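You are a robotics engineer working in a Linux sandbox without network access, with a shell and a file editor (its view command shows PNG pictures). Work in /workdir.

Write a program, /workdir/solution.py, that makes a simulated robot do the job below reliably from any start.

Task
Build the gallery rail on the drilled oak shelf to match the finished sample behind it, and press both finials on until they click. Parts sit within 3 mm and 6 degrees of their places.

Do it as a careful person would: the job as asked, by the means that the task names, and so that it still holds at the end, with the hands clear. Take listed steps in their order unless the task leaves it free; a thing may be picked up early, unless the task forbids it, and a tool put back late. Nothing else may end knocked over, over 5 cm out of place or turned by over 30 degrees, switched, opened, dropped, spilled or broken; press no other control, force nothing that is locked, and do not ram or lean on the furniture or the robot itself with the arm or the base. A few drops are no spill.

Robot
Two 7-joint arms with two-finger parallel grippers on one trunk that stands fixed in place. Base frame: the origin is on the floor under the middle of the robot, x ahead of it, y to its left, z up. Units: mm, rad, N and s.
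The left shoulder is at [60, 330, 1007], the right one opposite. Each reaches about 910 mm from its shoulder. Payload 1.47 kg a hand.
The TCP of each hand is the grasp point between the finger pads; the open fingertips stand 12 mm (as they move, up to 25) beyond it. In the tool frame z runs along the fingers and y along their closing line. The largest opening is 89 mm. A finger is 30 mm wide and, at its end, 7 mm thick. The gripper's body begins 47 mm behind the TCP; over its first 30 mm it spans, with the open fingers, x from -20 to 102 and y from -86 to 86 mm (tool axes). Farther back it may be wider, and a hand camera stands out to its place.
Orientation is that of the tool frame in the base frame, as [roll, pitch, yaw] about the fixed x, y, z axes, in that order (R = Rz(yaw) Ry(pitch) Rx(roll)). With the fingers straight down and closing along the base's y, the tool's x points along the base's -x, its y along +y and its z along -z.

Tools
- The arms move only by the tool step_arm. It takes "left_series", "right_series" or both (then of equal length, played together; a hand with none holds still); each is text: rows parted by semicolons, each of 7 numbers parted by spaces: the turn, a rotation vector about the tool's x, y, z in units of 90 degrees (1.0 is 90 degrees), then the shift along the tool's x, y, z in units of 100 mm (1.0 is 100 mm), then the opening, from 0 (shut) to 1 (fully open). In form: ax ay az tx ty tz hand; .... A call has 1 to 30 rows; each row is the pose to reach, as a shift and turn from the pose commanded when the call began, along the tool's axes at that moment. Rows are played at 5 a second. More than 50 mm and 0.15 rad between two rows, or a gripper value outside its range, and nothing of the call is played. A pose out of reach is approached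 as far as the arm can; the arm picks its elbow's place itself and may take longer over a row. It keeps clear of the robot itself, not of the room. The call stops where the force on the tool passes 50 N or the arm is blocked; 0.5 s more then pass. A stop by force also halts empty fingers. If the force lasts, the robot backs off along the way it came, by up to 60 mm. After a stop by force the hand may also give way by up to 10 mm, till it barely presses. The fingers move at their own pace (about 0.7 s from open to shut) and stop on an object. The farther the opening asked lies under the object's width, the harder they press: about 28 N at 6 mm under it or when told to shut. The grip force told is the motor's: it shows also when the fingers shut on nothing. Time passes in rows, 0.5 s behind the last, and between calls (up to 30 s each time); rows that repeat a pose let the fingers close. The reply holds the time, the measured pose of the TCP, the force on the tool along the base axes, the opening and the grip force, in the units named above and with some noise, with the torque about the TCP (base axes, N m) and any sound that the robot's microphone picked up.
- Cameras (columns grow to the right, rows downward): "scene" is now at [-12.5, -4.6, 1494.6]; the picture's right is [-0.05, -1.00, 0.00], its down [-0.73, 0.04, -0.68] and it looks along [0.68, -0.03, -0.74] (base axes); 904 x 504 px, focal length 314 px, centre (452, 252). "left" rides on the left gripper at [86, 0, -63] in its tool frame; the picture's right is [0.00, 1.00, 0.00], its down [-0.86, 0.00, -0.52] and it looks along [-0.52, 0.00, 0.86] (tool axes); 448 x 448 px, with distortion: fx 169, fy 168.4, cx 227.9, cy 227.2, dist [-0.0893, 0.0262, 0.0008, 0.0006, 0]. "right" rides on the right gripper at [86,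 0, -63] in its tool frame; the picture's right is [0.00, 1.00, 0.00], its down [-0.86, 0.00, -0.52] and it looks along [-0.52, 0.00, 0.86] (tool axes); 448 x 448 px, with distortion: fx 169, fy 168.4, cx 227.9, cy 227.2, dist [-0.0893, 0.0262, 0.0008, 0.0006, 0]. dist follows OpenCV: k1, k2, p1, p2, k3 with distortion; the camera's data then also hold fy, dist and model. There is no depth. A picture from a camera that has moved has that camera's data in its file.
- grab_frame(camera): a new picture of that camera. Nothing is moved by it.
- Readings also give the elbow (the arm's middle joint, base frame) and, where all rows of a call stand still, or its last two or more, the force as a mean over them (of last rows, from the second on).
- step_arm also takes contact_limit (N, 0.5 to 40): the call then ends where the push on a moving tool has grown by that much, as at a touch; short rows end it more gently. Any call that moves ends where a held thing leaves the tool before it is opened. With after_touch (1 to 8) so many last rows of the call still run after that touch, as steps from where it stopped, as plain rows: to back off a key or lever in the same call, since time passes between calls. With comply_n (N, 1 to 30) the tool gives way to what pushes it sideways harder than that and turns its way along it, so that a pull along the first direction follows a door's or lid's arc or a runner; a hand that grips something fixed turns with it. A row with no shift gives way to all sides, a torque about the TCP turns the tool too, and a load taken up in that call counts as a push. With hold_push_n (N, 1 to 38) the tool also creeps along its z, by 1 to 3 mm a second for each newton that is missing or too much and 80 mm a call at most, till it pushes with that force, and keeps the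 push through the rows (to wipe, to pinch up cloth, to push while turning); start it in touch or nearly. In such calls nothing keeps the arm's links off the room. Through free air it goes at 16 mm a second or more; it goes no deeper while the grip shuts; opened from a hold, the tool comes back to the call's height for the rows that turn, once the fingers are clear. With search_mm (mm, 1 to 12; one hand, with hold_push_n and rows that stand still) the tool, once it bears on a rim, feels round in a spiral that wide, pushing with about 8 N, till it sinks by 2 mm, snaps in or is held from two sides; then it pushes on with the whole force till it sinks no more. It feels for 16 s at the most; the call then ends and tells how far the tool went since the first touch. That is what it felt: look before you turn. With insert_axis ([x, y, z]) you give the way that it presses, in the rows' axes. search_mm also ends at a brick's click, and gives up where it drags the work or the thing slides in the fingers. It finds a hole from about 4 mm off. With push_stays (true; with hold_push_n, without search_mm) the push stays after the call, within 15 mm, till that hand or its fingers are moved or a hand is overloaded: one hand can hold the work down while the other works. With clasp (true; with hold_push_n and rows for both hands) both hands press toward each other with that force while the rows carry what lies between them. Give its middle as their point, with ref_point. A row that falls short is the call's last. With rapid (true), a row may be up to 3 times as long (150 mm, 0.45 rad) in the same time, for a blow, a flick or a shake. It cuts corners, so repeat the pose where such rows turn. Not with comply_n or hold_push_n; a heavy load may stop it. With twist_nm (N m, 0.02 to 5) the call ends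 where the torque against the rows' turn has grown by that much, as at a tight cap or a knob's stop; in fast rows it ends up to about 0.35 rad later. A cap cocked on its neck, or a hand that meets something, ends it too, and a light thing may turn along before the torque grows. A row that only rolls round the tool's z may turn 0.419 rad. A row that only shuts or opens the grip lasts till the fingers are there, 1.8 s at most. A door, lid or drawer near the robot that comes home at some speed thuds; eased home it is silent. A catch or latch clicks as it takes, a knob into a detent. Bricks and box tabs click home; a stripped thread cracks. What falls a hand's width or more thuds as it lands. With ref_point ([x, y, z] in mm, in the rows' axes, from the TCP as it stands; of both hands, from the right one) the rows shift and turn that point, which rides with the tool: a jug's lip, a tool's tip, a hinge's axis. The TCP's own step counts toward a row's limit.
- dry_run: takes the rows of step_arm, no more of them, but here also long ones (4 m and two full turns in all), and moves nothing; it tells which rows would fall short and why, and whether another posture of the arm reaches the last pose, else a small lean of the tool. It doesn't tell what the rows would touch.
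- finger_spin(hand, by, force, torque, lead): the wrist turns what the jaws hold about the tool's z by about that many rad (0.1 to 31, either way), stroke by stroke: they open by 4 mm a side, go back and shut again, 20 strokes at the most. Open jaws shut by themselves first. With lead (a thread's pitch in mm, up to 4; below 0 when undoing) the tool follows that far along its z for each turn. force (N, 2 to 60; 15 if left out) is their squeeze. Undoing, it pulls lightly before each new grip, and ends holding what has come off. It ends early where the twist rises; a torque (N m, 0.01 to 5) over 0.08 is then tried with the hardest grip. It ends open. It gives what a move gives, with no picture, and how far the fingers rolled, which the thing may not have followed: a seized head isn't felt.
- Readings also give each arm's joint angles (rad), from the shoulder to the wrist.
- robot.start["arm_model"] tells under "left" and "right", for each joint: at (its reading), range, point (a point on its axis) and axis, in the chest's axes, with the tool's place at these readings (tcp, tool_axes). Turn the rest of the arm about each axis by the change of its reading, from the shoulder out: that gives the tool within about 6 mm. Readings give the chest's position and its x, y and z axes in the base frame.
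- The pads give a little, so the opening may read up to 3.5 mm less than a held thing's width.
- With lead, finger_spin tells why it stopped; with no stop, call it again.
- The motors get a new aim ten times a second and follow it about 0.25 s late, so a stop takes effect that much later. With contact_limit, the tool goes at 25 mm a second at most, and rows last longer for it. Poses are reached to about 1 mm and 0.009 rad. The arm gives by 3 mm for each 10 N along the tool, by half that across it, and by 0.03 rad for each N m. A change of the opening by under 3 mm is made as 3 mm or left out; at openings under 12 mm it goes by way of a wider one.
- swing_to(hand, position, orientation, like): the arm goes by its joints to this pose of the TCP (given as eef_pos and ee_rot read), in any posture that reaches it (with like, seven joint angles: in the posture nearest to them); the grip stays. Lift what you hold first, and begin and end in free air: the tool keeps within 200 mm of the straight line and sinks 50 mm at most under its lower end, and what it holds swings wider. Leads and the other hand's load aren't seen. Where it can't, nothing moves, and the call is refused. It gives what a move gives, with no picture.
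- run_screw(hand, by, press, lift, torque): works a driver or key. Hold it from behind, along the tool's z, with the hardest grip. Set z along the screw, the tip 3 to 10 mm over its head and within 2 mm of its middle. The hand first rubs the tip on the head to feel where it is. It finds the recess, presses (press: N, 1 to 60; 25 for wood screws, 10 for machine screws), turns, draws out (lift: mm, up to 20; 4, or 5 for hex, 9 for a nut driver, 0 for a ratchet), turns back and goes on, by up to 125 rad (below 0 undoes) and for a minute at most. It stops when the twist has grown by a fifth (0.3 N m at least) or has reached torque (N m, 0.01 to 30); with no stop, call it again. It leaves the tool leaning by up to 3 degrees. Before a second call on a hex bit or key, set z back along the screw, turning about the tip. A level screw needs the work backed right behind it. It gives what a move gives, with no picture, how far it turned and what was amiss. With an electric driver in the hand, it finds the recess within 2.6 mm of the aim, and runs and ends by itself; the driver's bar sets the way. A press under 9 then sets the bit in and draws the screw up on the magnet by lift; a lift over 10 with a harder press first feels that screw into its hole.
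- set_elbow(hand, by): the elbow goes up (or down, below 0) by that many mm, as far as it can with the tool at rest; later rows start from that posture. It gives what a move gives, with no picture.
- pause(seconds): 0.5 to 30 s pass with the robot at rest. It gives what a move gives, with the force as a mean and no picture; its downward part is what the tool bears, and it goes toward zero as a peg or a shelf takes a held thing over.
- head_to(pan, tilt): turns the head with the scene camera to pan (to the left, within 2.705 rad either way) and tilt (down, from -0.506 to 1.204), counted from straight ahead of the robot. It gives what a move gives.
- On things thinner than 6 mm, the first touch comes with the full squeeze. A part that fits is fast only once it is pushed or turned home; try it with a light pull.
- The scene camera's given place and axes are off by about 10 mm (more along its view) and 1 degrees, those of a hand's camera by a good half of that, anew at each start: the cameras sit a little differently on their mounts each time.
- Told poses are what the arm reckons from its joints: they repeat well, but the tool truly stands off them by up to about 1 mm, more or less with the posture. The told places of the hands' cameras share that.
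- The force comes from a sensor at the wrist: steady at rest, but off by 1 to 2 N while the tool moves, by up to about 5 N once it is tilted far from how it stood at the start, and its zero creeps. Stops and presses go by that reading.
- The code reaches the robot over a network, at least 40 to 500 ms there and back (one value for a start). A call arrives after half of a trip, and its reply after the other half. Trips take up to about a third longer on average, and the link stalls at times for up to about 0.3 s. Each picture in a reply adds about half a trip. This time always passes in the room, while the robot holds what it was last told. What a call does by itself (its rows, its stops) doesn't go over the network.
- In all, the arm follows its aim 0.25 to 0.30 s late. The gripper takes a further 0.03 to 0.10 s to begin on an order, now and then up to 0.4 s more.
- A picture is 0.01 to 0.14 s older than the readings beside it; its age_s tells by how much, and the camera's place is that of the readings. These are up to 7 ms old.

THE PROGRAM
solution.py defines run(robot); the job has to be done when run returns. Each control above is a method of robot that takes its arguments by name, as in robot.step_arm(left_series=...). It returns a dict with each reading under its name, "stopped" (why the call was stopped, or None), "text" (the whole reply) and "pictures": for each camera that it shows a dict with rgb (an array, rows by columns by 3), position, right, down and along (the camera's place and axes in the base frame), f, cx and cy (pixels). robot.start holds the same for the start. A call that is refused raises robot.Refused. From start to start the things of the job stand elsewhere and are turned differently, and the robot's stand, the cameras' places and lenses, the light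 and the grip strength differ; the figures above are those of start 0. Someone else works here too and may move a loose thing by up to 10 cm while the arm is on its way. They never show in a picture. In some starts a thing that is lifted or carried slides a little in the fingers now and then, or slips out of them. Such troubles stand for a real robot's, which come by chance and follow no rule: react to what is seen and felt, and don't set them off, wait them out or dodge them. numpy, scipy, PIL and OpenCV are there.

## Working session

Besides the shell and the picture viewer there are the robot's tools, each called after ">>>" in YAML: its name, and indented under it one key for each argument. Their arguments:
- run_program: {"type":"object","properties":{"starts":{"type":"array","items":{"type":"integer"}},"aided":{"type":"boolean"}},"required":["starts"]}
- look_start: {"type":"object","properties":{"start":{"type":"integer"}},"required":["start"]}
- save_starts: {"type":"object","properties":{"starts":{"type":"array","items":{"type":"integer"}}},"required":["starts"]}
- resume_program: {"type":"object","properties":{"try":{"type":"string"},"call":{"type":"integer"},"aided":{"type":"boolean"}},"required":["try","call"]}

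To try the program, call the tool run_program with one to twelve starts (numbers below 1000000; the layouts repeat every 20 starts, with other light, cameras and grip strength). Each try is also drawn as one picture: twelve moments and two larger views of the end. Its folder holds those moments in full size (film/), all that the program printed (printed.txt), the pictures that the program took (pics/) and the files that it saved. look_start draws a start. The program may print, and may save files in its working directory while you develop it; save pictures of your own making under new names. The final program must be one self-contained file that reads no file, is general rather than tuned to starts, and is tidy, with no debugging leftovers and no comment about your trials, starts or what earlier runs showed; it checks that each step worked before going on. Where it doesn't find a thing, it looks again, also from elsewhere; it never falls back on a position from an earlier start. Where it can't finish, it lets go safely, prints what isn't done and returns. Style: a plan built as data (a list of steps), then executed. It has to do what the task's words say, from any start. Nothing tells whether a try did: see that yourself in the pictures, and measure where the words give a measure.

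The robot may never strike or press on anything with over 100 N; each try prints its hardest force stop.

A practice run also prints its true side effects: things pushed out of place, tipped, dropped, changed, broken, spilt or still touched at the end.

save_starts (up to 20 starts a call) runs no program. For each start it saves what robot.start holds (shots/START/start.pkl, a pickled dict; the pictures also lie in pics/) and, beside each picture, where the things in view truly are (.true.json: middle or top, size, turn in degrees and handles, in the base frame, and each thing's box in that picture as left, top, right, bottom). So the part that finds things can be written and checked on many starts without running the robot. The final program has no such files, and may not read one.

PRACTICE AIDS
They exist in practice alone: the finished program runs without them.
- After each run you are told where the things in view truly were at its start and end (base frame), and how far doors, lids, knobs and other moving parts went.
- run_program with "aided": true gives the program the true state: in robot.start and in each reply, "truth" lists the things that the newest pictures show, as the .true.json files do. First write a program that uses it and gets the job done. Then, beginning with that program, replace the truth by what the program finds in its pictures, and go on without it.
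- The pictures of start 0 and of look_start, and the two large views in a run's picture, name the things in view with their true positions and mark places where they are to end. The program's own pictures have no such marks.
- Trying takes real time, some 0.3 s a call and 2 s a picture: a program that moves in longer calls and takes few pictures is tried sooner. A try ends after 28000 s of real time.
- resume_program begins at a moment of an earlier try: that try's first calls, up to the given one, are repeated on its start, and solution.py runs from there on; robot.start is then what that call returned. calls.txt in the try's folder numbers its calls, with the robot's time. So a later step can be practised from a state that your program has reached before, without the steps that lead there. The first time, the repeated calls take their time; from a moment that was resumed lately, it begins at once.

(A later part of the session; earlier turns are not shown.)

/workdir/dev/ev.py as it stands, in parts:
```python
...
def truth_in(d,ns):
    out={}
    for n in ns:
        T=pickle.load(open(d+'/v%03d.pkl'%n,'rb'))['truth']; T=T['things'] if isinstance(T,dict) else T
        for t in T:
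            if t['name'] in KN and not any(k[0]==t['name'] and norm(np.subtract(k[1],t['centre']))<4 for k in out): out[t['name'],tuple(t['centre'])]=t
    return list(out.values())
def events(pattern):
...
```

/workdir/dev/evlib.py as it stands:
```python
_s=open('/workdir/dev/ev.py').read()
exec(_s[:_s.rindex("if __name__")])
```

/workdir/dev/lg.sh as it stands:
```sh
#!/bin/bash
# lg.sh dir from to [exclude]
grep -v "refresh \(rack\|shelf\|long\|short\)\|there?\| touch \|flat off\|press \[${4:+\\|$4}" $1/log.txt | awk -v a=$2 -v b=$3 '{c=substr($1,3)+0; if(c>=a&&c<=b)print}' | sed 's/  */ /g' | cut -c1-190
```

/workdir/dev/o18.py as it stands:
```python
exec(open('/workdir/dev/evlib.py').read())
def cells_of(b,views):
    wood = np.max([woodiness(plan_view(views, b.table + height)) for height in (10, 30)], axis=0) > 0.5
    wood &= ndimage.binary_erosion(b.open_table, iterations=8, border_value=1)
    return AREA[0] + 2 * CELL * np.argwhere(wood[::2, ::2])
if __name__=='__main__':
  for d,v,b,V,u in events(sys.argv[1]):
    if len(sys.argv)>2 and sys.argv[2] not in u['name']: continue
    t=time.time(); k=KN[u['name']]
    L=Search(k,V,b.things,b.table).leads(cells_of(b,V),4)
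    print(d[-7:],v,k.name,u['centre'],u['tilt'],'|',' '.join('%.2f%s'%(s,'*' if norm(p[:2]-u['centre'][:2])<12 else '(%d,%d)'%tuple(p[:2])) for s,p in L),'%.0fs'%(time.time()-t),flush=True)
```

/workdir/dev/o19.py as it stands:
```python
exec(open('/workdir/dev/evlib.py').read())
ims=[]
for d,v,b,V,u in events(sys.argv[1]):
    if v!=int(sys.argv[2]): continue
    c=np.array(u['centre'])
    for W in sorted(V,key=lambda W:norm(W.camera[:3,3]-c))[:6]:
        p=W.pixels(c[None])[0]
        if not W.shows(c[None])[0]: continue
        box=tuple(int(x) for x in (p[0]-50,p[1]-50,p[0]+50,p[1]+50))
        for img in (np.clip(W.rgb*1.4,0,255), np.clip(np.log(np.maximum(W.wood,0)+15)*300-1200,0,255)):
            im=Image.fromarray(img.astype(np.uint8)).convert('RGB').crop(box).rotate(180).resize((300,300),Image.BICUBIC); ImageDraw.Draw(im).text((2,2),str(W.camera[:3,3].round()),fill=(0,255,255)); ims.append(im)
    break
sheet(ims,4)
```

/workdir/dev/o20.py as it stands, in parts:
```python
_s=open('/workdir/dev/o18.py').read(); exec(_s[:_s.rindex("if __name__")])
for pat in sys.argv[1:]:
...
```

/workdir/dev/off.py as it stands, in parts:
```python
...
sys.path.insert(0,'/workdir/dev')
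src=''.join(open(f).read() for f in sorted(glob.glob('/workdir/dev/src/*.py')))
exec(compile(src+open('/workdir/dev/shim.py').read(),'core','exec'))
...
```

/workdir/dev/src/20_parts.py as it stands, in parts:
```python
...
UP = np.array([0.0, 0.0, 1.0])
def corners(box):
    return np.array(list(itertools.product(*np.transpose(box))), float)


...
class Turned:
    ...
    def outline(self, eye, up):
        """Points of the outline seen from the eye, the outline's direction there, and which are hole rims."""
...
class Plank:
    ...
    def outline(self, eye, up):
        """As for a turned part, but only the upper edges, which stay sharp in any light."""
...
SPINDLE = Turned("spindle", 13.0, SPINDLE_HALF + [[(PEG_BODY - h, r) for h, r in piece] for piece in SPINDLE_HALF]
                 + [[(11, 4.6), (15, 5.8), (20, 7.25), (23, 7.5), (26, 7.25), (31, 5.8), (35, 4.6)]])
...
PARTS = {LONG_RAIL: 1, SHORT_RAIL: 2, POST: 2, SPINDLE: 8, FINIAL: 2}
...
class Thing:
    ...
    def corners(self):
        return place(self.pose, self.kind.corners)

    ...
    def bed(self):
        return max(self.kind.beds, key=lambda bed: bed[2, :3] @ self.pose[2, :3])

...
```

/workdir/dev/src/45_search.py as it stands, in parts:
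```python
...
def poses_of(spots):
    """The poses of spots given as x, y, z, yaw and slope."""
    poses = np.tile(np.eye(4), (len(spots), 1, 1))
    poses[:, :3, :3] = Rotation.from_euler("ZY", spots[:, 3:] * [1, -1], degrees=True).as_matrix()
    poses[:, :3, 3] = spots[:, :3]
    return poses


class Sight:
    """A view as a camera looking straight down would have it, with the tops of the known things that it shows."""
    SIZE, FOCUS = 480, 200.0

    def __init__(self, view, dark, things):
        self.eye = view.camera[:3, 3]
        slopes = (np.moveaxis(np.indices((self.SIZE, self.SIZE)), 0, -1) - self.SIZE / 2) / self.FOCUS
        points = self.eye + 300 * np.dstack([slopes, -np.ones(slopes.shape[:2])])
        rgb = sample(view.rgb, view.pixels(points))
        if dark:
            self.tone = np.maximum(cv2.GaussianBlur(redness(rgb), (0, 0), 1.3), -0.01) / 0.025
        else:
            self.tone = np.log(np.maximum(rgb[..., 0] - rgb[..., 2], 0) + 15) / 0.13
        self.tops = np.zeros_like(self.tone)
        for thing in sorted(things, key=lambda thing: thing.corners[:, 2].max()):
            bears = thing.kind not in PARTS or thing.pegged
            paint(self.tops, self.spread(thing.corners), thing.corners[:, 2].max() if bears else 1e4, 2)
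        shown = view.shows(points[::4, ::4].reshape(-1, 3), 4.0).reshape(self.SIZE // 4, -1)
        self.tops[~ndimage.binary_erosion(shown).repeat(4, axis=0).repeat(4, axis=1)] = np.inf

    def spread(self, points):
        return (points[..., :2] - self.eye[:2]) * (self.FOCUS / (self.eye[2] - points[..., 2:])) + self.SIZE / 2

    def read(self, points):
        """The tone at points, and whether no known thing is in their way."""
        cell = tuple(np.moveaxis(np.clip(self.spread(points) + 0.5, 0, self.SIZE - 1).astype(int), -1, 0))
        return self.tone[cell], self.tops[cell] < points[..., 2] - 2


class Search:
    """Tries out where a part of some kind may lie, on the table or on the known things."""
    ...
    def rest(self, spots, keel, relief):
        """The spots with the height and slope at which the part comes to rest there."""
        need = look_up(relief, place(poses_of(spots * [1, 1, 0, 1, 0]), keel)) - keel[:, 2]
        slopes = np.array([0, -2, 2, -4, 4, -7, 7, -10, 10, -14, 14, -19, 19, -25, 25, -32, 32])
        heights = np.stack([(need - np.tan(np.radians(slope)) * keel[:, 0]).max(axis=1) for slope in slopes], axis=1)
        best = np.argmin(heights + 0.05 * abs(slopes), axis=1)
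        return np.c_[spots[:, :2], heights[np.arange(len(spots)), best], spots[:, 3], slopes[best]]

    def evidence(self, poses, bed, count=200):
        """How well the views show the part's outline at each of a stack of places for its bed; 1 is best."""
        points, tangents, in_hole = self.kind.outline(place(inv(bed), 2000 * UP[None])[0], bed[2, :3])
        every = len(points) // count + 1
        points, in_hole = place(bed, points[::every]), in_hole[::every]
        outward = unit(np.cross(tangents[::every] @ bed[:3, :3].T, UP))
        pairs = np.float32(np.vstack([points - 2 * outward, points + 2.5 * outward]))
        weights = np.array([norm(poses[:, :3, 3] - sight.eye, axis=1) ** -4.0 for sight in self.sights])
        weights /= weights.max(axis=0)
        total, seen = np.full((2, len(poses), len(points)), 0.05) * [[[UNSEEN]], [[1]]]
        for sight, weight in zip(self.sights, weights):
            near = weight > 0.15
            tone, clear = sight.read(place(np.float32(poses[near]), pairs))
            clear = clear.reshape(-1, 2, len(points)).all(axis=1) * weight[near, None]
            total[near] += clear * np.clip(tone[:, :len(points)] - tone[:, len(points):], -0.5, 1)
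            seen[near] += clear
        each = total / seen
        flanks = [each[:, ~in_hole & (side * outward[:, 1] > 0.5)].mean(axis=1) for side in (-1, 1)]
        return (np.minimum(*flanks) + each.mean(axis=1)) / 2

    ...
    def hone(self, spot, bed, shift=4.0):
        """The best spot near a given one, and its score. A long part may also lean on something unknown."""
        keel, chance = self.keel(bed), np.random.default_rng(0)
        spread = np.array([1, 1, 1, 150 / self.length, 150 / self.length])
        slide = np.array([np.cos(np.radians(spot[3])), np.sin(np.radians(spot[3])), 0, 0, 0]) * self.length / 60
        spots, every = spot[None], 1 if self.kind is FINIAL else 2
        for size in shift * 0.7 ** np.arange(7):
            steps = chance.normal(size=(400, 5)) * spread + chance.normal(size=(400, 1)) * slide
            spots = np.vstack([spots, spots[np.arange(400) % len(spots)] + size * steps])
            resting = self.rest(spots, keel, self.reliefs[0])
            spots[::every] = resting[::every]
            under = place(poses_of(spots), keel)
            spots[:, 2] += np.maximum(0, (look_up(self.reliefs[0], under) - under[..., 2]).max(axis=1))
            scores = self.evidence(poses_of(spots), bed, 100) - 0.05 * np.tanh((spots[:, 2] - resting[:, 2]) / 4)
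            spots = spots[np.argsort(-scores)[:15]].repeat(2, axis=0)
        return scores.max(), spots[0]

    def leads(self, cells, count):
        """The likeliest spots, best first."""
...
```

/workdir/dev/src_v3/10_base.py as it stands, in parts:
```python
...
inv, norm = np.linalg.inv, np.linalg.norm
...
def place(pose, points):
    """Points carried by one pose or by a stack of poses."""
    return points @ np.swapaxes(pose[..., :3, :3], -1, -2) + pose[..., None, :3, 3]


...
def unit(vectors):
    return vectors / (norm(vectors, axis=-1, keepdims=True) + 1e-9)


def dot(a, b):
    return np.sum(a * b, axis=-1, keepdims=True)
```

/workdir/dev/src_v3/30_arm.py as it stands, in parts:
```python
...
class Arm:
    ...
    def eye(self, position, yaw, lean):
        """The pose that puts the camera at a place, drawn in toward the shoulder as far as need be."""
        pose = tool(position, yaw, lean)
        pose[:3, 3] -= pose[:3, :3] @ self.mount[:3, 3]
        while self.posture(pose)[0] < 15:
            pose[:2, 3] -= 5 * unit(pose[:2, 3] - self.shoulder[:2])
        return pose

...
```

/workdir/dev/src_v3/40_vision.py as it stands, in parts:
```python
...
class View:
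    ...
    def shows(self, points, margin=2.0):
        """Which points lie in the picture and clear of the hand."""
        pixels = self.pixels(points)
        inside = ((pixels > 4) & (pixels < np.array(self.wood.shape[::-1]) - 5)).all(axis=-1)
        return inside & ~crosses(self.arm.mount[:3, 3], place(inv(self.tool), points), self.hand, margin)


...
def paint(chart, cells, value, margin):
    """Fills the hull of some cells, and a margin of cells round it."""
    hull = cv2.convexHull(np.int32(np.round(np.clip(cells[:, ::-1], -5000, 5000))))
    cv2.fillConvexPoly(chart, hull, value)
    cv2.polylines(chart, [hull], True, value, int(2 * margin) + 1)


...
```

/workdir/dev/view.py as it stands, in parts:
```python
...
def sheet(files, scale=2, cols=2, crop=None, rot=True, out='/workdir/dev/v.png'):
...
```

```bash
cd /workdir/dev; ls ../runs/021_start20 | tail -3; head -30 ../runs/021_start20/log.txt | cut -c1-150 | tail -8; grep -h "ODD" ../runs/021_*/log.txt | grep spindle | cut -c1-150; cat t_drop.py | tail -32
```

```text
v041.pkl
v042.pkl
v043.pkl
[c58 v15 t103]    sink -13.90 [-0.8  0.   3.2] [0.07, -0.03, -0.01]
[c58 v15 t103] put [0. 0.] from [-0.04  0.29 14.26  0.11  0.11  0.17] to [-1.26  0.33  0.58  0.39 -0.11  0.23] 12.70
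[c60 v15 t106] ===== stand a spindle [   0. -180.    0.]
[c60 v15 t106] route 1.60 left spindle [724.1  263.31 780.69] [49.95 41.   -0.01] grip [-10.57 -12.59  51.9 ] -> [ 745.61 -190.38  783.57] [-50.12  40
[c64 v16 t114] refresh rack [-0.51 -0.43 -0.02 -0.   -0.   -0.03] 0.95
[c68 v16 t121] gripped 12.70 [ 0.1 -0.6  0.1] [-0.22 -0.78 -0.36 -0.14 -0.09  0.15]
[c71 v17 t128] in hand [ 0.42 -1.18  0.52  0.07  0.09  0.03] 0.74 at [-48. -60.   0.]
[c71 v17 t128] in hand [ 0.67 -1.19  0.37  0.04 -0.88  0.01] 0.47 at [-48. -60.   0.]
[c189 v34 t313] ODD turned spindle [676.0, 335.0, 781.0] 0 -138.00
[c195 v36 t322] ODD turned spindle [580.0, 183.0, 748.0] 90 180.00
[c453 v53 t759] ODD turned spindle [599.0, 222.0, 748.0] 90 16.00
[c189 v33 t295] ODD turned spindle [641.0, 170.0, 748.0] 90 111.00
[c195 v35 t303] ODD turned spindle [705.0, 286.0, 773.0] 69 50.00
[c199 v37 t306] ODD turned spindle [600.0, 95.0, 748.0] 90 3.00
[c398 v57 t586] ODD turned spindle [599.0, 167.0, 748.0] 90 -178.00
[c404 v59 t594] ODD turned spindle [706.0, 258.0, 765.0] 97 26.00
[c185 v33 t285] ODD turned spindle [617.0, 136.0, 748.0] 90 9.00
[c191 v35 t294] ODD turned spindle [699.0, 338.0, 777.0] 53 -74.00
[c195 v37 t298] ODD turned spindle [644.0, 207.0, 749.0] 97 155.00
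[c252 v38 t428] ODD turned spindle [680.0, 21.0, 768.0] 90 179.00
[c258 v40 t439] ODD turned spindle [624.0, 16.0, 748.0] 90 172.00
[c262 v42 t443] ODD turned spindle [698.0, 213.0, 764.0] 90 -179.00
[c377 v53 t690] ODD turned spindle [608.0, 271.0, 748.0] 90 -2.00
[c383 v55 t699] ODD turned spindle [610.0, 94.0, 748.0] 90 -14.00
[c411 v57 t678] ODD turned spindle [739.0, 49.0, 769.0] 90 107.00
        if mode and RNG.random()<.5: drops.discard(10)
        if mode==0: drops-=set(sorted(i for i in drops if i<10 and plan[i][1] is SPINDLE)[3:]); skip=set(range(k,15))-drops
        else: skip=set()
        print('mode',mode,k)
        for i,(name, kind, goals) in enumerate(plan):
            if i in skip: continue
            note("=====", name, goals[0][:3, 3]); DROP[0]=(9 if kind is LONG_RAIL else 13) if i in drops else 0
            try: done.append(b.bring(kind, goals, done))
            except Trouble as t:
                note('TROUBLE',t); robot.drop_in=None
                for arm in b.arms:
                    if arm.load: note('lost',arm.load.kind.name,arm.pose[:3,3]); b.things.remove(arm.load); arm.load=None
                    if not arm.parked: arm.rise(30); arm.grip(40)
        b.things.append(Thing(FINIAL,frame((0,900,835))))
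        checkpoint(b); note('SEARCH')
        for arm in b.arms:
            b.overview(arm)
            for y in (130,20): b.look_from(arm,(b.shelf.middle[0],b.shelf.middle[1]+arm.sign*y,b.table+220))
        T={}
        for n in range(robot.n-8,robot.n):
            t=_pk.load(open('v%03d.pkl'%n,'rb'))['truth']; t=t['things'] if isinstance(t,dict) else t
            for x in t: T[(x['name'],)+tuple(np.round(np.array(x['centre'])/6))]=x
        odd=[]
        for t in T.values():
            c=np.array(t['centre'])
            if 'shelf' not in t['name'] and min(norm(c-x.middle) for x in b.things)>9 and all(norm(c-o)>5 for o in odd):
                odd.append(c); note('ODD',t['name'],t['centre'],t['tilt'],t['yaw']); print(t['name'],t['centre'],t['tilt'])
                arm=b.arms[int(c[1]<0)]
                if c[2]>700:
                    for d in (-35,35): b.look_from(arm,(c[0],c[1]+d,max(c[2]+170,960)))
    finally:
        robot.dump()
```

```bash
cd /workdir/dev; cat > o21.py <<'EOF'
_s=open('/workdir/dev/o18.py').read(); exec(_s[:_s.rindex("if __name__")])
P=dict(inner=2,outer=2.5,scale=1,lo=-.5,mix=.5,power=4,near=.15,unseen=.3)
def evidence(self, poses, bed, count=200):
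        points, tangents, in_hole = self.kind.outline(place(inv(bed), 2000 * UP[None])[0], bed[2, :3])
        every = len(points) // count + 1
        points, in_hole = place(bed, points[::every]), in_hole[::every]
        outward = unit(np.cross(tangents[::every] @ bed[:3, :3].T, UP))
        inner=np.minimum(P['inner'],np.maximum(2,0.7*abs(points[:,1:2])))
        rad=abs(points[:,1:2]); lift=np.sqrt(np.maximum(rad**2-(rad-inner*abs(outward[:,1:2]))**2,0))*UP*P.get('lift',0)
        pairs = np.float32(np.vstack([points - inner * outward+lift, points + P['outer'] * outward-P.get('sink',0)*rad*UP]))
        weights = np.array([norm(poses[:, :3, 3] - sight.eye, axis=1) ** -float(P['power']) *((sight.eye[2]-poses[:,2,3])/norm(poses[:, :3, 3] - sight.eye, axis=1))**P.get('steep',0) for sight in self.sights])
        weights /= weights.max(axis=0)
        total, seen = np.full((2, len(poses), len(points)), 0.05) * [[[P['unseen']]], [[1]]]
        for sight, weight in zip(self.sights, weights):
            near = weight > P['near']
            tone, clear = sight.read(place(np.float32(poses[near]), pairs))
            clear = clear.reshape(-1, 2, len(points)).all(axis=1) * weight[near, None]
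            total[near] += clear * np.clip(P['scale']*(tone[:, :len(points)] - tone[:, len(points):]), P['lo'], 1)
            seen[near] += clear
        each = total / seen
        flanks = [each[:, ~in_hole & (side * outward[:, 1] > 0.5)].mean(axis=1) for side in (-1, 1)]
        return P['mix']*np.minimum(*flanks) + (1-P['mix'])*each.mean(axis=1)
Search.evidence=evidence
if __name__=='__main__':
  E=[]
  for d,v,b,V,u in events('02[34]*'):
    if 'spindle' in u['name'] and u['tilt']>45 and (u['centre'][2]>760 or d[-2:] in('43','47')) and v!=139:
        others=[w['centre'] for w in truth_in(d,range(v-9,v)) if 'spindle' in w['name'] and w['tilt']>45]
        E.append((Search(SPINDLE,V,b.things,b.table),cells_of(b,V),u['centre'],others))
  base=dict(P)
  for var in sys.argv[1:]:
    P.clear(); P.update(base); P.update(eval('dict(%s)'%var)); out=[]
    for S,cells,c,others in E:
        L=S.leads(cells,8)
        t=[s for s,p in L if norm(p[:2]-c[:2])<8]; f=[s for s,p in L if all(norm(p[:2]-o[:2])>36 for o in others)]
        out.append('%.2f/%.2f'%(t[0] if t else 0,f[0] if f else 0))
    print('%-44s'%var,' '.join(out),flush=True)
EOF
python o21.py "" "inner=5" "inner=5,lift=1" "inner=5,lift=1,scale=2,lo=-1" > /tmp/a.txt & python o21.py "steep=8" "inner=5,lift=1,steep=8,sink=0.5" "inner=5,lift=1,outer=1.5"  "inner=5,lift=1,scale=1.5,lo=-1,mix=0.2" > /tmp/b.txt; wait; cat /tmp/a.txt /tmp/b.txt
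```

```text
                                             0.84/0.52 0.73/0.52 0.75/0.56 0.69/0.52 0.65/0.51 0.46/0.53
inner=5                                      0.84/0.54 0.73/0.55 0.78/0.68 0.71/0.62 0.73/0.58 0.52/0.54
inner=5,lift=1                               0.84/0.80 0.73/0.71 0.77/0.72 0.71/0.62 0.72/0.76 0.56/0.54
inner=5,lift=1,scale=2,lo=-1                 0.84/0.82 0.73/0.69 0.85/0.84 0.80/0.82 0.80/0.80 0.63/0.74
steep=8                                      0.84/0.52 0.73/0.53 0.80/0.56 0.78/0.59 0.66/0.53 0.00/0.58
inner=5,lift=1,steep=8,sink=0.5              0.84/0.89 0.70/0.57 0.80/0.86 0.88/0.64 0.73/0.88 0.60/0.58
inner=5,lift=1,outer=1.5                     0.84/0.80 0.73/0.70 0.75/0.78 0.69/0.57 0.71/0.76 0.57/0.52
inner=5,lift=1,scale=1.5,lo=-1,mix=0.2       0.86/0.74 0.79/0.60 0.83/0.75 0.80/0.73 0.74/0.61 0.61/0.65
```

```bash
cd /workdir; python - <<'EOF'
def sub(f,a,b):
    s=open('dev/src/'+f).read(); assert s.count(a)==1,(f,a,s.count(a)); open('dev/src/'+f,'w').write(s.replace(a,b))
sub('45_search.py',"""            bears = thing.kind not in PARTS or thing.pegged
            paint(self.tops, self.spread(thing.corners), thing.corners[:, 2].max() if bears else 1e4, 2)
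""","""            top = thing.corners[:, 2].max()
            paint(self.tops, self.spread(thing.corners), top if thing.pegged else np.inf, 2)
            if thing.kind not in PARTS:
                face = thing.kind.corners[1::2] - (3, 3, 0) * np.sign(thing.kind.corners[1::2])
                paint(self.tops, self.spread(place(thing.pose, face)), top, 0)
                for hole in place(thing.pose, thing.kind.holes):
                    paint(self.tops, self.spread(hole[None]), np.inf, 4)
""")
sub('45_search.py','''with the tops of the known things that it shows."""''','''with the tops of the known things that it shows.

    The edges and holes of known things tell nothing about a missing part, so they count as hidden.
    """''')
EOF
cd dev; python o21.py "" "inner=5" "inner=5,lift=1" "inner=5,lift=1,scale=2,lo=-1" > /tmp/a.txt & python o21.py "inner=4,scale=1.5" "inner=5,lift=1,steep=4" "scale=2,lo=-1"  "inner=5,lift=1,scale=1.5,lo=-1,mix=0.2" > /tmp/b.txt; wait; cat /tmp/a.txt /tmp/b.txt
```

```text
                                             0.84/0.43 0.73/0.54 0.70/0.51 0.69/0.61 0.65/0.41 0.45/0.41
inner=5                                      0.84/0.47 0.73/0.58 0.73/0.60 0.71/0.71 0.73/0.48 0.52/0.67
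inner=5,lift=1                               0.84/0.81 0.73/0.71 0.75/0.79 0.71/0.52 0.72/0.78 0.56/0.78
inner=5,lift=1,scale=2,lo=-1                 0.84/0.82 0.73/0.58 0.83/0.68 0.80/0.59 0.80/0.81 0.63/0.82
inner=4,scale=1.5                            0.84/0.55 0.73/0.63 0.78/0.69 0.79/0.73 0.78/0.63 0.58/0.64
inner=5,lift=1,steep=4                       0.84/0.81 0.73/0.69 0.77/0.67 0.82/0.62 0.74/0.79 0.60/0.78
scale=2,lo=-1                                0.85/0.58 0.74/0.64 0.79/0.61 0.78/0.68 0.74/0.54 0.52/0.55
inner=5,lift=1,scale=1.5,lo=-1,mix=0.2       0.86/0.74 0.79/0.52 0.80/0.56 0.80/0.52 0.74/0.72 0.61/0.54
```

```bash
cd /workdir/dev; python o18.py '023*' spindle > /tmp/a.txt & python o18.py '024*' spindle > /tmp/b.txt; wait; cat /tmp/a.txt /tmp/b.txt; cat > o22.py <<'EOF'
_s=open('/workdir/dev/o18.py').read(); exec(_s[:_s.rindex("if __name__")])
def show(S,spot,bed,n=3):
    out=[]
    pose=poses_of(spot[None])[0]@bed
    pts=place(pose,S.kind.outline(place(inv(bed), 2000 * UP[None])[0], bed[2, :3])[0])
    for s in sorted(S.sights,key=lambda s:norm(s.eye-spot[:3]))[:n]:
        p=s.spread(spot[None,:3])[0]; r=int(S.length*0.6)+25
        t=s.tone-np.median(s.tone[int(p[0])-5:int(p[0])+5,int(p[1])-5:int(p[1])+5]) if not S.kind.dark else s.tone-.5
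        im=np.clip(128+40*t,0,255)[...,None].repeat(3,2); im[s.tops>spot[2]+5]*=[1,.75,.75]
        im=Image.fromarray(im.astype(np.uint8)).crop((int(p[1])-r,int(p[0])-r,int(p[1])+r,int(p[0])+r)).resize((240,240),Image.BICUBIC); D=ImageDraw.Draw(im)
        for q in (s.spread(pts[::2])-p.astype(int)+r+.5)*120/r: D.point((q[1],q[0]),fill=(0,255,0))
        D.text((2,2),str(spot.round()),fill=(0,255,255)); out.append(im)
    return out
if __name__=='__main__':
  ims=[]
  for d,v,b,V,u in events(sys.argv[1]):
    if str(v) not in sys.argv[2:]: continue
    k=KN[u['name']]; S=Search(k,V,b.things,b.table)
    for s,p in S.leads(cells_of(b,V),4)[:3]: ims+=show(S,p,k.beds[0],2)
  sheet(ims,6)
EOF
python o22.py 023_start47 37 70 96
```

```text
start43 37 spindle [678.0, -222.0, 748.0] 90 | 0.84* 0.64(689,-234) 0.64(669,-193) 0.46(687,-250) 9s
start47 37 spindle [741.0, 223.0, 748.0] 90 | 0.73* 0.54(818,139) 0.40(743,244) 0.39(540,74) 8s
start47 70 spindle [666.0, 99.0, 769.0] 90 | 0.70* 0.67(652,96) 0.47(662,268) 0.42(653,115) 8s
start47 96 spindle [710.0, 89.0, 769.0] 90 | 0.69* 0.61(824,120) 0.51(818,134) 0.46(809,-25) 8s
start48 53 spindle [598.0, 250.0, 748.0] 90 | 0.96* 0.51(556,-232) 0.41(719,-376) 0.40(563,-209) 10s
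start48 66 spindle [604.0, -47.0, 748.0] 90 | 0.80* 0.58(563,-228) 0.48(589,-77) 0.45(589,-43) 7s
start55 75 spindle [811.0, 279.0, 784.0] 0 | 0.60(675,-62) 0.38(670,29) 0.37(739,-102) 0.36(579,222) 6s
start65 85 spindle [745.0, 170.0, 784.0] 0 | 0.61(546,-123) 0.43(799,193) 0.43(832,103) 0.41(725,190) 9s
start68 37 spindle [700.0, 77.0, 769.0] 90 | 0.65* 0.41(836,135) 0.41(829,116) 0.37(742,425) 7s
start68 81 spindle [548.0, 317.0, 748.0] 90 | 0.98* 0.71(699,76) 0.41(826,115) 0.39(833,135) 7s
start94 76 spindle [809.0, -36.0, 769.0] 90 | 0.45* 0.41(832,104) 0.40(558,39) 0.40(699,195) 7s
start94 139 spindle [810.0, -36.0, 769.0] 90 | 0.47(733,-367) 0.43* 0.42(837,105) 0.39(581,145) 11s
```

View /workdir/dev/v.png

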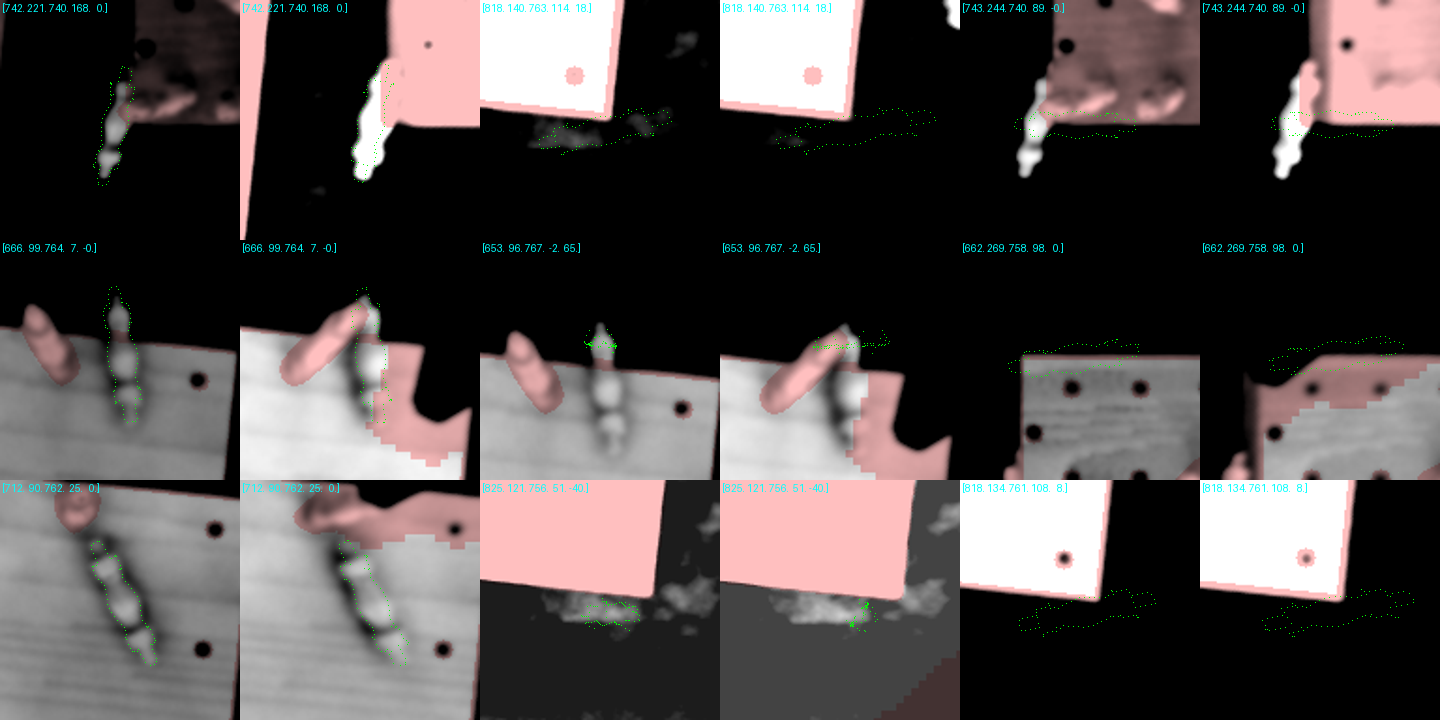

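```bash
cd /workdir; python - <<'EOF'
def sub(f,a,b):
    s=open('dev/src/'+f).read(); assert s.count(a)==1,(f,a,s.count(a)); open('dev/src/'+f,'w').write(s.replace(a,b))
sub('45_search.py',"np.log(np.maximum(rgb[..., 0] - rgb[..., 2], 0) + 15) / 0.13","np.log(np.maximum(rgb[..., 0] - rgb[..., 2], 18) + 10) / 0.13")
sub('45_search.py',"""            resting = self.rest(""","""            spots[:, 4] = np.clip(spots[:, 4], -38, 38)
            resting = self.rest(""")
EOF
cd dev; python o21.py "" "inner=4" "inner=5,scale=1.5,lo=-1" "inner=4,scale=1.5,lo=-1,mix=0.3,steep=4" > /tmp/a.txt & python o21.py "inner=4,scale=1.5" "inner=4,steep=4" "scale=2,lo=-1"  "inner=4,scale=2,lo=-1,mix=0.2" > /tmp/b.txt; wait; cat /tmp/a.txt /tmp/b.txt
```

```text
                                             0.83/0.46 0.70/0.32 0.71/0.34 0.71/0.37 0.67/0.39 0.47/0.36
inner=4                                      0.84/0.48 0.72/0.42 0.74/0.48 0.73/0.45 0.73/0.47 0.53/0.45
inner=5,scale=1.5,lo=-1                      0.84/0.58 0.72/0.56 0.78/0.62 0.78/0.63 0.77/0.54 0.55/0.58
inner=4,scale=1.5,lo=-1,mix=0.3,steep=4      0.86/0.54 0.74/0.51 0.82/0.51 0.87/0.50 0.76/0.57 0.65/0.55
inner=4,scale=1.5                            0.84/0.56 0.72/0.54 0.79/0.53 0.80/0.53 0.78/0.53 0.59/0.57
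inner=4,steep=4                              0.84/0.48 0.71/0.41 0.77/0.48 0.82/0.44 0.75/0.47 0.60/0.47
scale=2,lo=-1                                0.84/0.57 0.72/0.46 0.79/0.45 0.79/0.45 0.75/0.55 0.53/0.53
inner=4,scale=2,lo=-1,mix=0.2                0.86/0.63 0.75/0.59 0.81/0.52 0.83/0.55 0.75/0.56 0.61/0.59
```

```bash
cd /workdir/dev; python o21.py "steep=4" "inner=3,steep=4" "inner=3,steep=8" > /tmp/a.txt & python o21.py "inner=3,steep=4,lo=-1,scale=1.3" "inner=3,steep=4,mix=0.3" "inner=3,steep=4,outer=2" > /tmp/b.txt; wait; cat /tmp/a.txt /tmp/b.txt
```

```text
steep=4                                      0.84/0.46 0.73/0.32 0.73/0.33 0.78/0.38 0.68/0.39 0.53/0.37
inner=3,steep=4                              0.84/0.48 0.71/0.34 0.76/0.39 0.81/0.38 0.73/0.43 0.58/0.42
inner=3,steep=8                              0.83/0.48 0.71/0.35 0.79/0.39 0.83/0.37 0.73/0.43 0.59/0.42
inner=3,steep=4,lo=-1,scale=1.3              0.84/0.53 0.71/0.41 0.79/0.41 0.85/0.41 0.76/0.49 0.60/0.48
inner=3,steep=4,mix=0.3                      0.85/0.47 0.73/0.35 0.76/0.39 0.81/0.37 0.71/0.42 0.58/0.41
inner=3,steep=4,outer=2                      0.85/0.45 0.73/0.33 0.76/0.39 0.81/0.36 0.75/0.42 0.60/0.40
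```

```bash
cd /workdir; python - <<'EOF'
def sub(f,a,b):
    s=open('dev/src/'+f).read(); assert s.count(a)==1,(f,a,s.count(a)); open('dev/src/'+f,'w').write(s.replace(a,b))
sub('45_search.py',"[points - 2 * outward, points + 2.5 * outward]","[points - 3 * outward, points + 2 * outward]")
sub('45_search.py',"""        weights = np.array([norm(poses[:, :3, 3] - sight.eye, axis=1) ** -4.0 for sight in self.sights])
""","""        lines = np.array([sight.eye - poses[:, :3, 3] for sight in self.sights])
        weights = (lines[..., 2] / dot(lines, lines)[..., 0]) ** 4
""")
EOF
cd dev; python o18.py '023*' > /tmp/a.txt & python o18.py '024*' > /tmp/b.txt; wait; cat /tmp/a.txt /tmp/b.txt | cut -c6-120
```

```text
41 108 finial [644.0, -184.0, 749.0] 88 | 0.60* 0.31(675,216) 0.31(677,283) 0.30(747,-100) 7s
41 148 finial [646.0, 345.0, 749.0] 89 | 0.60* 0.32(671,122) 0.31(688,266) 0.30(684,-83) 6s
41 161 finial [647.0, 349.0, 749.0] 89 | 0.61* 0.31(686,123) 0.31(671,51) 0.31(685,261) 9s
41 174 finial [649.0, 351.0, 749.0] 89 | 0.58* 0.32(675,253) 0.31(683,194) 0.30(675,273) 7s
42 82 short rail [738.0, 32.0, 768.0] 0 | 0.93* 0.69(878,-111) 0.49(859,631) 0.36(751,-83) 7s
43 37 spindle [678.0, -222.0, 748.0] 90 | 0.85* 0.45(703,432) 0.39(681,-253) 0.35(695,476) 8s
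43 98 short rail [755.0, -266.0, 747.0] 0 | 0.92(749,-301) 0.83* 0.71(726,-310) 0.54(769,-266) 10s
43 98 short rail [749.0, -301.0, 755.0] 13 | 0.92* 0.83(754,-263) 0.71(726,-310) 0.54(769,-266) 9s
47 37 spindle [741.0, 223.0, 748.0] 90 | 0.71* 0.40(730,247) 0.33(728,261) 0.32(685,422) 8s
47 70 spindle [666.0, 99.0, 769.0] 90 | 0.76* 0.38(664,270) 0.38(655,81) 0.35(664,296) 9s
47 96 spindle [710.0, 89.0, 769.0] 90 | 0.81* 0.36(704,421) 0.35(716,113) 0.31(736,400) 7s
47 176 short rail [563.0, -338.0, 747.0] 0 | 0.97* 0.74(561,-351) 0.66(591,-281) 0.35(636,-253) 8s
47 176 finial [525.0, -276.0, 752.0] 0 | 0.58* 0.33(634,-214) 0.33(661,-251) 0.33(678,138) 6s
48 53 spindle [598.0, 250.0, 748.0] 90 | 0.96* 0.33(696,381) 0.32(710,-202) 0.32(731,399) 6s
48 66 spindle [604.0, -47.0, 748.0] 90 | 0.79* 0.37(593,-77) 0.32(719,424) 0.32(816,-165) 7s
48 96 post [632.0, 170.0, 780.0] 0 | 0.31(582,-84) 0.31(746,-278) 0.31(585,-47) 0.30(580,-137) 11s
50 94 finial [858.0, 324.0, 752.0] 0 | 0.72* 0.37(890,197) 0.37(791,-124) 0.33(743,268) 9s
50 107 finial [896.0, 311.0, 749.0] 89 | 0.72* 0.33(773,-125) 0.33(824,34) 0.32(840,60) 8s
50 122 finial [845.0, 326.0, 752.0] 0 | 0.70* 0.36(885,296) 0.35(779,-123) 0.33(713,-125) 8s
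50 140 finial [857.0, 325.0, 752.0] 0 | 0.72* 0.38(779,229) 0.34(885,298) 0.32(766,-133) 5s
54 97 short rail [747.0, -301.0, 747.0] 0 | 0.91* 0.35(571,-44) 0.34(849,-90) 0.32(577,0) 8s
54 131 short rail [738.0, 181.0, 819.0] 4 | 0.57* 0.55(887,-130) 0.48(871,-141) 0.41(853,95) 5s
54 131 finial [879.0, -220.0, 752.0] 0 | 0.92* 0.33(818,173) 0.33(833,159) 0.31(794,195) 4s
55 75 spindle [811.0, 279.0, 784.0] 0 | 0.55(871,-31) 0.34(718,538) 0.32(706,484) 0.31(760,-87) 5s
55 102 post [563.0, 449.0, 750.0] 90 | 0.63* 0.31(579,128) 0.30(572,108) 0.30(584,155) 7s
55 119 short rail [680.0, -243.0, 747.0] 0 | 0.98* 0.68(872,41) 0.66(668,-247) 0.58(857,5) 6s
61 87 long rail [646.0, 92.0, 749.0] 0 | 0.98* 0.82(644,164) 0.41(823,-96) 0.30(730,-79) 10s
63 47 post [837.0, -246.0, 750.0] 90 | 0.60* 0.30(559,2) 0.30(555,-27) 0.30(574,68) 9s
63 156 finial [522.0, -270.0, 749.0] 88 | 0.69* 0.32(812,-168) 0.30(787,76) 0.30(777,115) 6s
65 45 post [549.0, -111.0, 750.0] 90 | 0.37* 0.31(544,-69) 0.31(539,-83) 0.30(738,-399) 11s
65 85 spindle [745.0, 170.0, 784.0] 0 | 0.53(549,-108) 0.37(750,-201) 0.35(550,-56) 0.35(663,269) 8s
68 37 spindle [700.0, 77.0, 769.0] 90 | 0.74* 0.43(711,366) 0.41(702,427) 0.38(703,316) 9s
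68 81 spindle [548.0, 317.0, 748.0] 90 | 0.98* 0.79(699,77) 0.41(706,335) 0.37(709,297) 7s
70 37 post [707.0, 178.0, 771.0] 90 | 0.77* 0.61(703,191) 0.30(578,83) 0.30(572,24) 11s
70 97 short rail [699.0, -327.0, 747.0] 0 | 0.97* 0.56(900,5) 0.40(867,234) 0.37(841,157) 9s
70 129 finial [807.0, -225.0, 749.0] 88 | 0.67* 0.30(794,-132) 0.30(807,-113) 0.30(852,-51) 5s
71 73 post [672.0, 365.0, 768.0] 90 | 0.87* 0.70(682,372) 0.30(564,-54) 0.30(558,23) 9s
71 90 post [608.0, 275.0, 750.0] 90 | 0.67* 0.34(531,16) 0.31(557,-3) 0.30(567,-96) 10s
71 116 short rail [747.0, -322.0, 747.0] 0 | 0.98* 0.62(767,-320) 0.53(903,-174) 0.30(561,25) 8s
71 139 long rail [683.0, -10.0, 814.0] 0 | 0.58(684,62) 0.55* 0.52(692,-34) 0.30(942,-45) 9s
74 57 post [589.0, 319.0, 750.0] 90 | 0.76* 0.30(695,-374) 0.30(552,-140) 0.30(571,-12) 9s
74 150 finial [614.0, -315.0, 749.0] 88 | 0.67* 0.31(791,188) 0.30(856,-197) 0.30(859,-111) 6s
94 41 post [905.0, -240.0, 750.0] 90 | 0.63* 0.32(765,-378) 0.30(580,74) 0.30(558,-44) 8s
94 76 spindle [809.0, -36.0, 769.0] 90 | 0.58* 0.43(828,-39) 0.40(711,332) 0.36(867,-138) 7s
94 139 spindle [810.0, -36.0, 769.0] 90 | 0.55* 0.41(710,333) 0.41(828,-39) 0.36(832,56) 7s
```

```bash
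cd /workdir; for r in 65 61; do grep "TROUBLE\|FOUND\|lead \|clear away\|laid\|   fit" runs/024_start$r/log.txt | sed 's/  */ /g' | cut -c1-170 | awk -F'[c ]' '$2>90' | head -14; echo; done
```

```text
[c127 v36 t253] TROUBLE the post slipped out of the fingers
[c159 v48 t319] fit 0.20 [ -0. -0. 1. 750.4]
[c159 v48 t319] lead post 0.52 [888.81 259.62 740.88 240.48 0. ] -> 0.14 [912.93 271.7 750.88] [-1. 0. 0.] rough
[c159 v48 t319] NOT FOUND post [ 546.83 -185.81 752.92] None
[c365 v76 t661] TROUBLE no way to stand a post
[c397 v88 t727] fit 0.18 [ -1. -0. 0. 751.39]
[c397 v88 t727] lead post 0.50 [889.9 262.02 740.88 224.33 0. ] -> 0.10 [903.1 262.37 750.99] [-1. 0. -0.01] rough
[c397 v88 t727] NOT FOUND post [ 546.46 -185.93 752.63] None
[c397 v88 t727] TROUBLE no way to stand a post
[c429 v100 t794] fit 0.05 [ -1. 0. -0. 751.05]
[c429 v100 t794] lead post 0.54 [878.58 263.84 740.88 37.31 0. ] -> 0.08 [887.71 277.22 750.88] [-1. 0. 0.] rough
[c429 v100 t794] NOT FOUND post [ 546.16 -185.6 752.63] None
[c429 v100 t794] TROUBLE no way to stand a post
[c461 v112 t860] fit 0.18 [ 0. 0. 1. 750.3]

[c424 v78 t793] TROUBLE the long rail slipped out of the fingers
[c456 v90 t859] fit 0.97 [ 0. -0. 1. 740.75]
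[c456 v90 t859] lead long rail 0.98 [644.14 91.56 738.46 89.81 0. ] -> 1.00 [645.3 92.03 747.75] [ 0. -0. 1.] 
[c456 v90 t859] FOUND long rail [645.3 92.03 747.75] None
[c456 v90 t859] TROUBLE no way to lay the long rail
[c480 v99 t904] TROUBLE no way to lay the long rail
[c504 v108 t952] TROUBLE no way to lay the long rail
[c528 v117 t998] TROUBLE no way to lay the long rail
[c552 v126 t1044] TROUBLE no way to lay the long rail
[c576 v135 t1092] TROUBLE no way to lay the long rail
[c600 v144 t1139] TROUBLE no way to lay the long rail
[c624 v153 t1186] TROUBLE no way to lay the long rail
[c648 v162 t1232] TROUBLE no way to lay the long rail
```

```bash
cd /workdir; dev/lg.sh runs/024_start63 380 760 'gripped\|in hand\|put \[\|extra\|lead\|   fit' | head -50; echo; grep -n "TROUBLE" runs/024_start74/log.txt runs/024_start63/log.txt
```

```text
[c384 v91 t666] put at [ 0.45 -0.31 -0.2 0.02 -0.03 0.2 ] 12.90
[c388 v92 t671] ===== stand a spindle 0.48 left [724.3 385.46 780.95] [-29.92 26.99 -0.01] grip [-9.84 5.68 55.31] 29.00 -> [795.85 -29.35 783.96] [-21.38 27.02 -0.03]
[c410 v95 t708] put at [ 0.21 0.15 -0.09 0. -0.06 -0.01] 12.90
[c414 v96 t712] ===== stand a spindle 0.23 left [676.55 348.93 780.96] [50. 19.99 -0.01] grip [-5.51 -6.56 56.53] 29.00 -> [785.05 41.33 783.99] [-21.49 20.02 -0.03]
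[c435 v99 t745] put at [-0.13 0.29 9. 0.15 -0.11 -0.2 ] 12.90
[c439 v99 t750] put at [ 1.19 1.84 10.08 0.06 -0.03 -0.2 ] 12.90
[c446 v99 t758] put at [-1.5 0.11 9.98 0.06 -0.03 -0.2 ] 12.20
[c452 v99 t767] put at [ 1.08 -1.29 -0.22 0.06 -0.03 -0.2 ] 12.20
[c456 v100 t771] ===== stand a spindle 0.05 left [595.99 348.51 773. ] [-24.07 12.02 -0.01] grip [ 4.54 2.6 57.49] 29.00 -> [774.7 112.98 784.02] [-21.36 12.02 -0.03]
[c458 v101 t775] refresh spindle [-0.62 0.39 -0.54 0.05 0.03 3.23] 0.96
[c477 v103 t805] put at [ 0.61 -0.09 -0.31 0.04 -0.23 0.14] 12.20
[c481 v104 t809] ===== stand a spindle 0.11 left [675.84 385.48 780.96] [50.14 11.99 -0.01] grip [-3.35 -3.99 57.5 ] 29.00 -> [643.14 166.25 784.1 ] [-11.55 12.02 -0.03]
[c502 v107 t842] put at [ 0.5 0.57 -0.03 -0.09 0.21 -0.21] 12.90
[c506 v108 t846] ===== stand a spindle 0.00 left [676.13 421.24 780.95] [ 9.98 11.99 -0.01] grip [-5.13 -0.9 57.5 ] 29.00 -> [702.48 175.25 784.08] [-11.34 12.02 -0.03]
[c528 v111 t878] put at [ 1.08 0.35 9. -0.1 -0. 0.06] 12.90
[c532 v111 t883] put at [ 2.68 1.07 10. -0.09 -0.06 0.06] 12.90
[c540 v111 t892] put at [-1.32 1.55 10.1 -0.1 -0. 0.06] 12.20
[c544 v111 t897] put at [ 0.53 -1.8 9.8 -0.1 -0. 0.06] 12.20
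[c559 v113 t919] put at [ 0.32 0.04 -0.1 0.05 -0.24 -0.04] 12.20
[c563 v114 t923] ===== clear away 4.19 right [ 838.29 -245.94 750.02] [18.43 30.04 -0.01] grip [-21.23 -2.02 24.45] 48.20 -> [ 595. -125. 750.] [80. 30. 0.]
[c583 v118 t961] laid 1.00 [ 592.75 -127.67 750. ] [-1. 0. -0.] False
[c583 v118 t961] ===== stand a post 1.62 left [ 592.75 -127.67 750. ] [ 80.51 -22. 0. ] grip [-23.39 0. 41.74] 36.00 -> [763.61 184.22 791.06] [-81.39 68.02 -0.03]
[c587 v119 t969] refresh post [-0.57 -2.06 -2.1 0.02 -0. -0.15] 0.94
[c607 v121 t1000] put at [-0.62 0.03 9.72 0.16 -0.11 -0.09] 19.20
[c613 v121 t1007] put at [-0.37 2.61 9.7 0.16 -0.06 -0.09] 19.20
[c619 v121 t1013] put at [-2.12 -0.86 9.7 0.16 -0.06 -0.09] 19.20
[c624 v121 t1021] put at [ 1.33 -0.78 -0.3 0.16 -0.06 -0.09] 19.20
[c628 v122 t1026] ===== lay a short rail 2.75 right [ 763.49 -343.4 747.59] [29.72 15.1 -0.03] grip [-36.49 0. 30.12] 36.00 -> [714.44 67.92 768.03] [68.62 15.01 0.03]
[c647 v125 t1063] put at [ 0.51 -0.02 -0.52 0.07 -0.01 0.42] 19.90
[c649 v125 t1067] ===== lay a short rail 0.58 left [714.28 66.9 768.03] [-111.4 -0.01 -0.03] grip [10. 0. 27.09] 36.00 -> [702.59 174.34 814.08] [ 8.6 -0.02 0.03]
[c669 v128 t1106] put at [-0.42 0.51 0.04 0.07 0.28 0.03] 19.90
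[c671 v128 t1109] ===== lay a short rail 2.82 right [ 739.86 -263.27 747.15] [178.7 -0.12 0.02] grip [10. 0. 27.09] 36.00 -> [ 756.43 -180.53 813.91] [ 8.6 -0.02 0.03]
[c693 v131 t1154] put at [-0.98 -0.11 0.04 0.07 0.05 0.12] 19.90
[c695 v131 t1156] ===== lay the long rail 1.71 left [552.05 -8.19 747.19] [-100.16 45.06 -0.02] grip [-43.14 0. 30.35] 36.00 -> [790.32 6.77 813.97] [-81.29 44.97 -0.02]
[c715 v134 t1190] put at [ 0.16 0.74 6.23 0. -0.14 0.12] 19.90
[c718 v134 t1193] put at [ 0.24 1.34 6.23 0. -0.14 0.12] 19.90
[c721 v134 t1198] put at [-0.57 0.74 3.24 0. -0.02 -0.29] 19.90
[c735 v134 t1219] TROUBLE the long rail stands proud
[c759 v143 t1254] refresh finial [-0.02 0.11 0.14 -0.01 0. 0.49] 0.98
[c759 v143 t1254] refresh finial [-0.01 0.2 0.31 -0.01 -0. -0.07] 0.99
[c759 v143 t1254] ===== lay the long rail 1.50 left [790.43 6.45 813.97] [-81.45 44.97 -0.02] grip [-79.14 0. 30.35] 36.00 -> [790.43 6.45 813.97] [-81.45 44.97 -0.02]

runs/024_start74/log.txt:100:[c206 v36 t329] TROUBLE the post would not go onto its place
runs/024_start74/log.txt:121:[c256 v48 t422] TROUBLE the post slipped out of the fingers
runs/024_start74/log.txt:297:[c658 v109 t1125] TROUBLE the short rail slipped out of the fingers
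runs/024_start74/log.txt:390:[c883 v141 t1547] TROUBLE the finial slipped out of the fingers
runs/024_start63/log.txt:70:[c161 v38 t275] TROUBLE the post slipped out of the fingers
runs/024_start63/log.txt:136:[c299 v66 t510] TROUBLE the spindle slipped out of the fingers
runs/024_start63/log.txt:328:[c735 v134 t1219] TROUBLE the long rail stands proud
runs/024_start63/log.txt:360:[c823 v147 t1360] TROUBLE the finial slipped out of the fingers
```

```bash
cd /workdir/dev; python o22.py 024_start65 45; cp v.png /tmp/v1.png; python o19.py 024_start65 45; python - <<'EOF'
from PIL import Image
a=Image.open('/tmp/v1.png').crop((0,0,480,240)); b=Image.open('/workdir/dev/v.png').crop((0,0,1200,300))
W=Image.new('RGB',(1200,540)); W.paste(a,(0,0)); W.paste(b,(0,240)); W.save('/workdir/dev/v.png')
EOF
```

```text
(no output)
```

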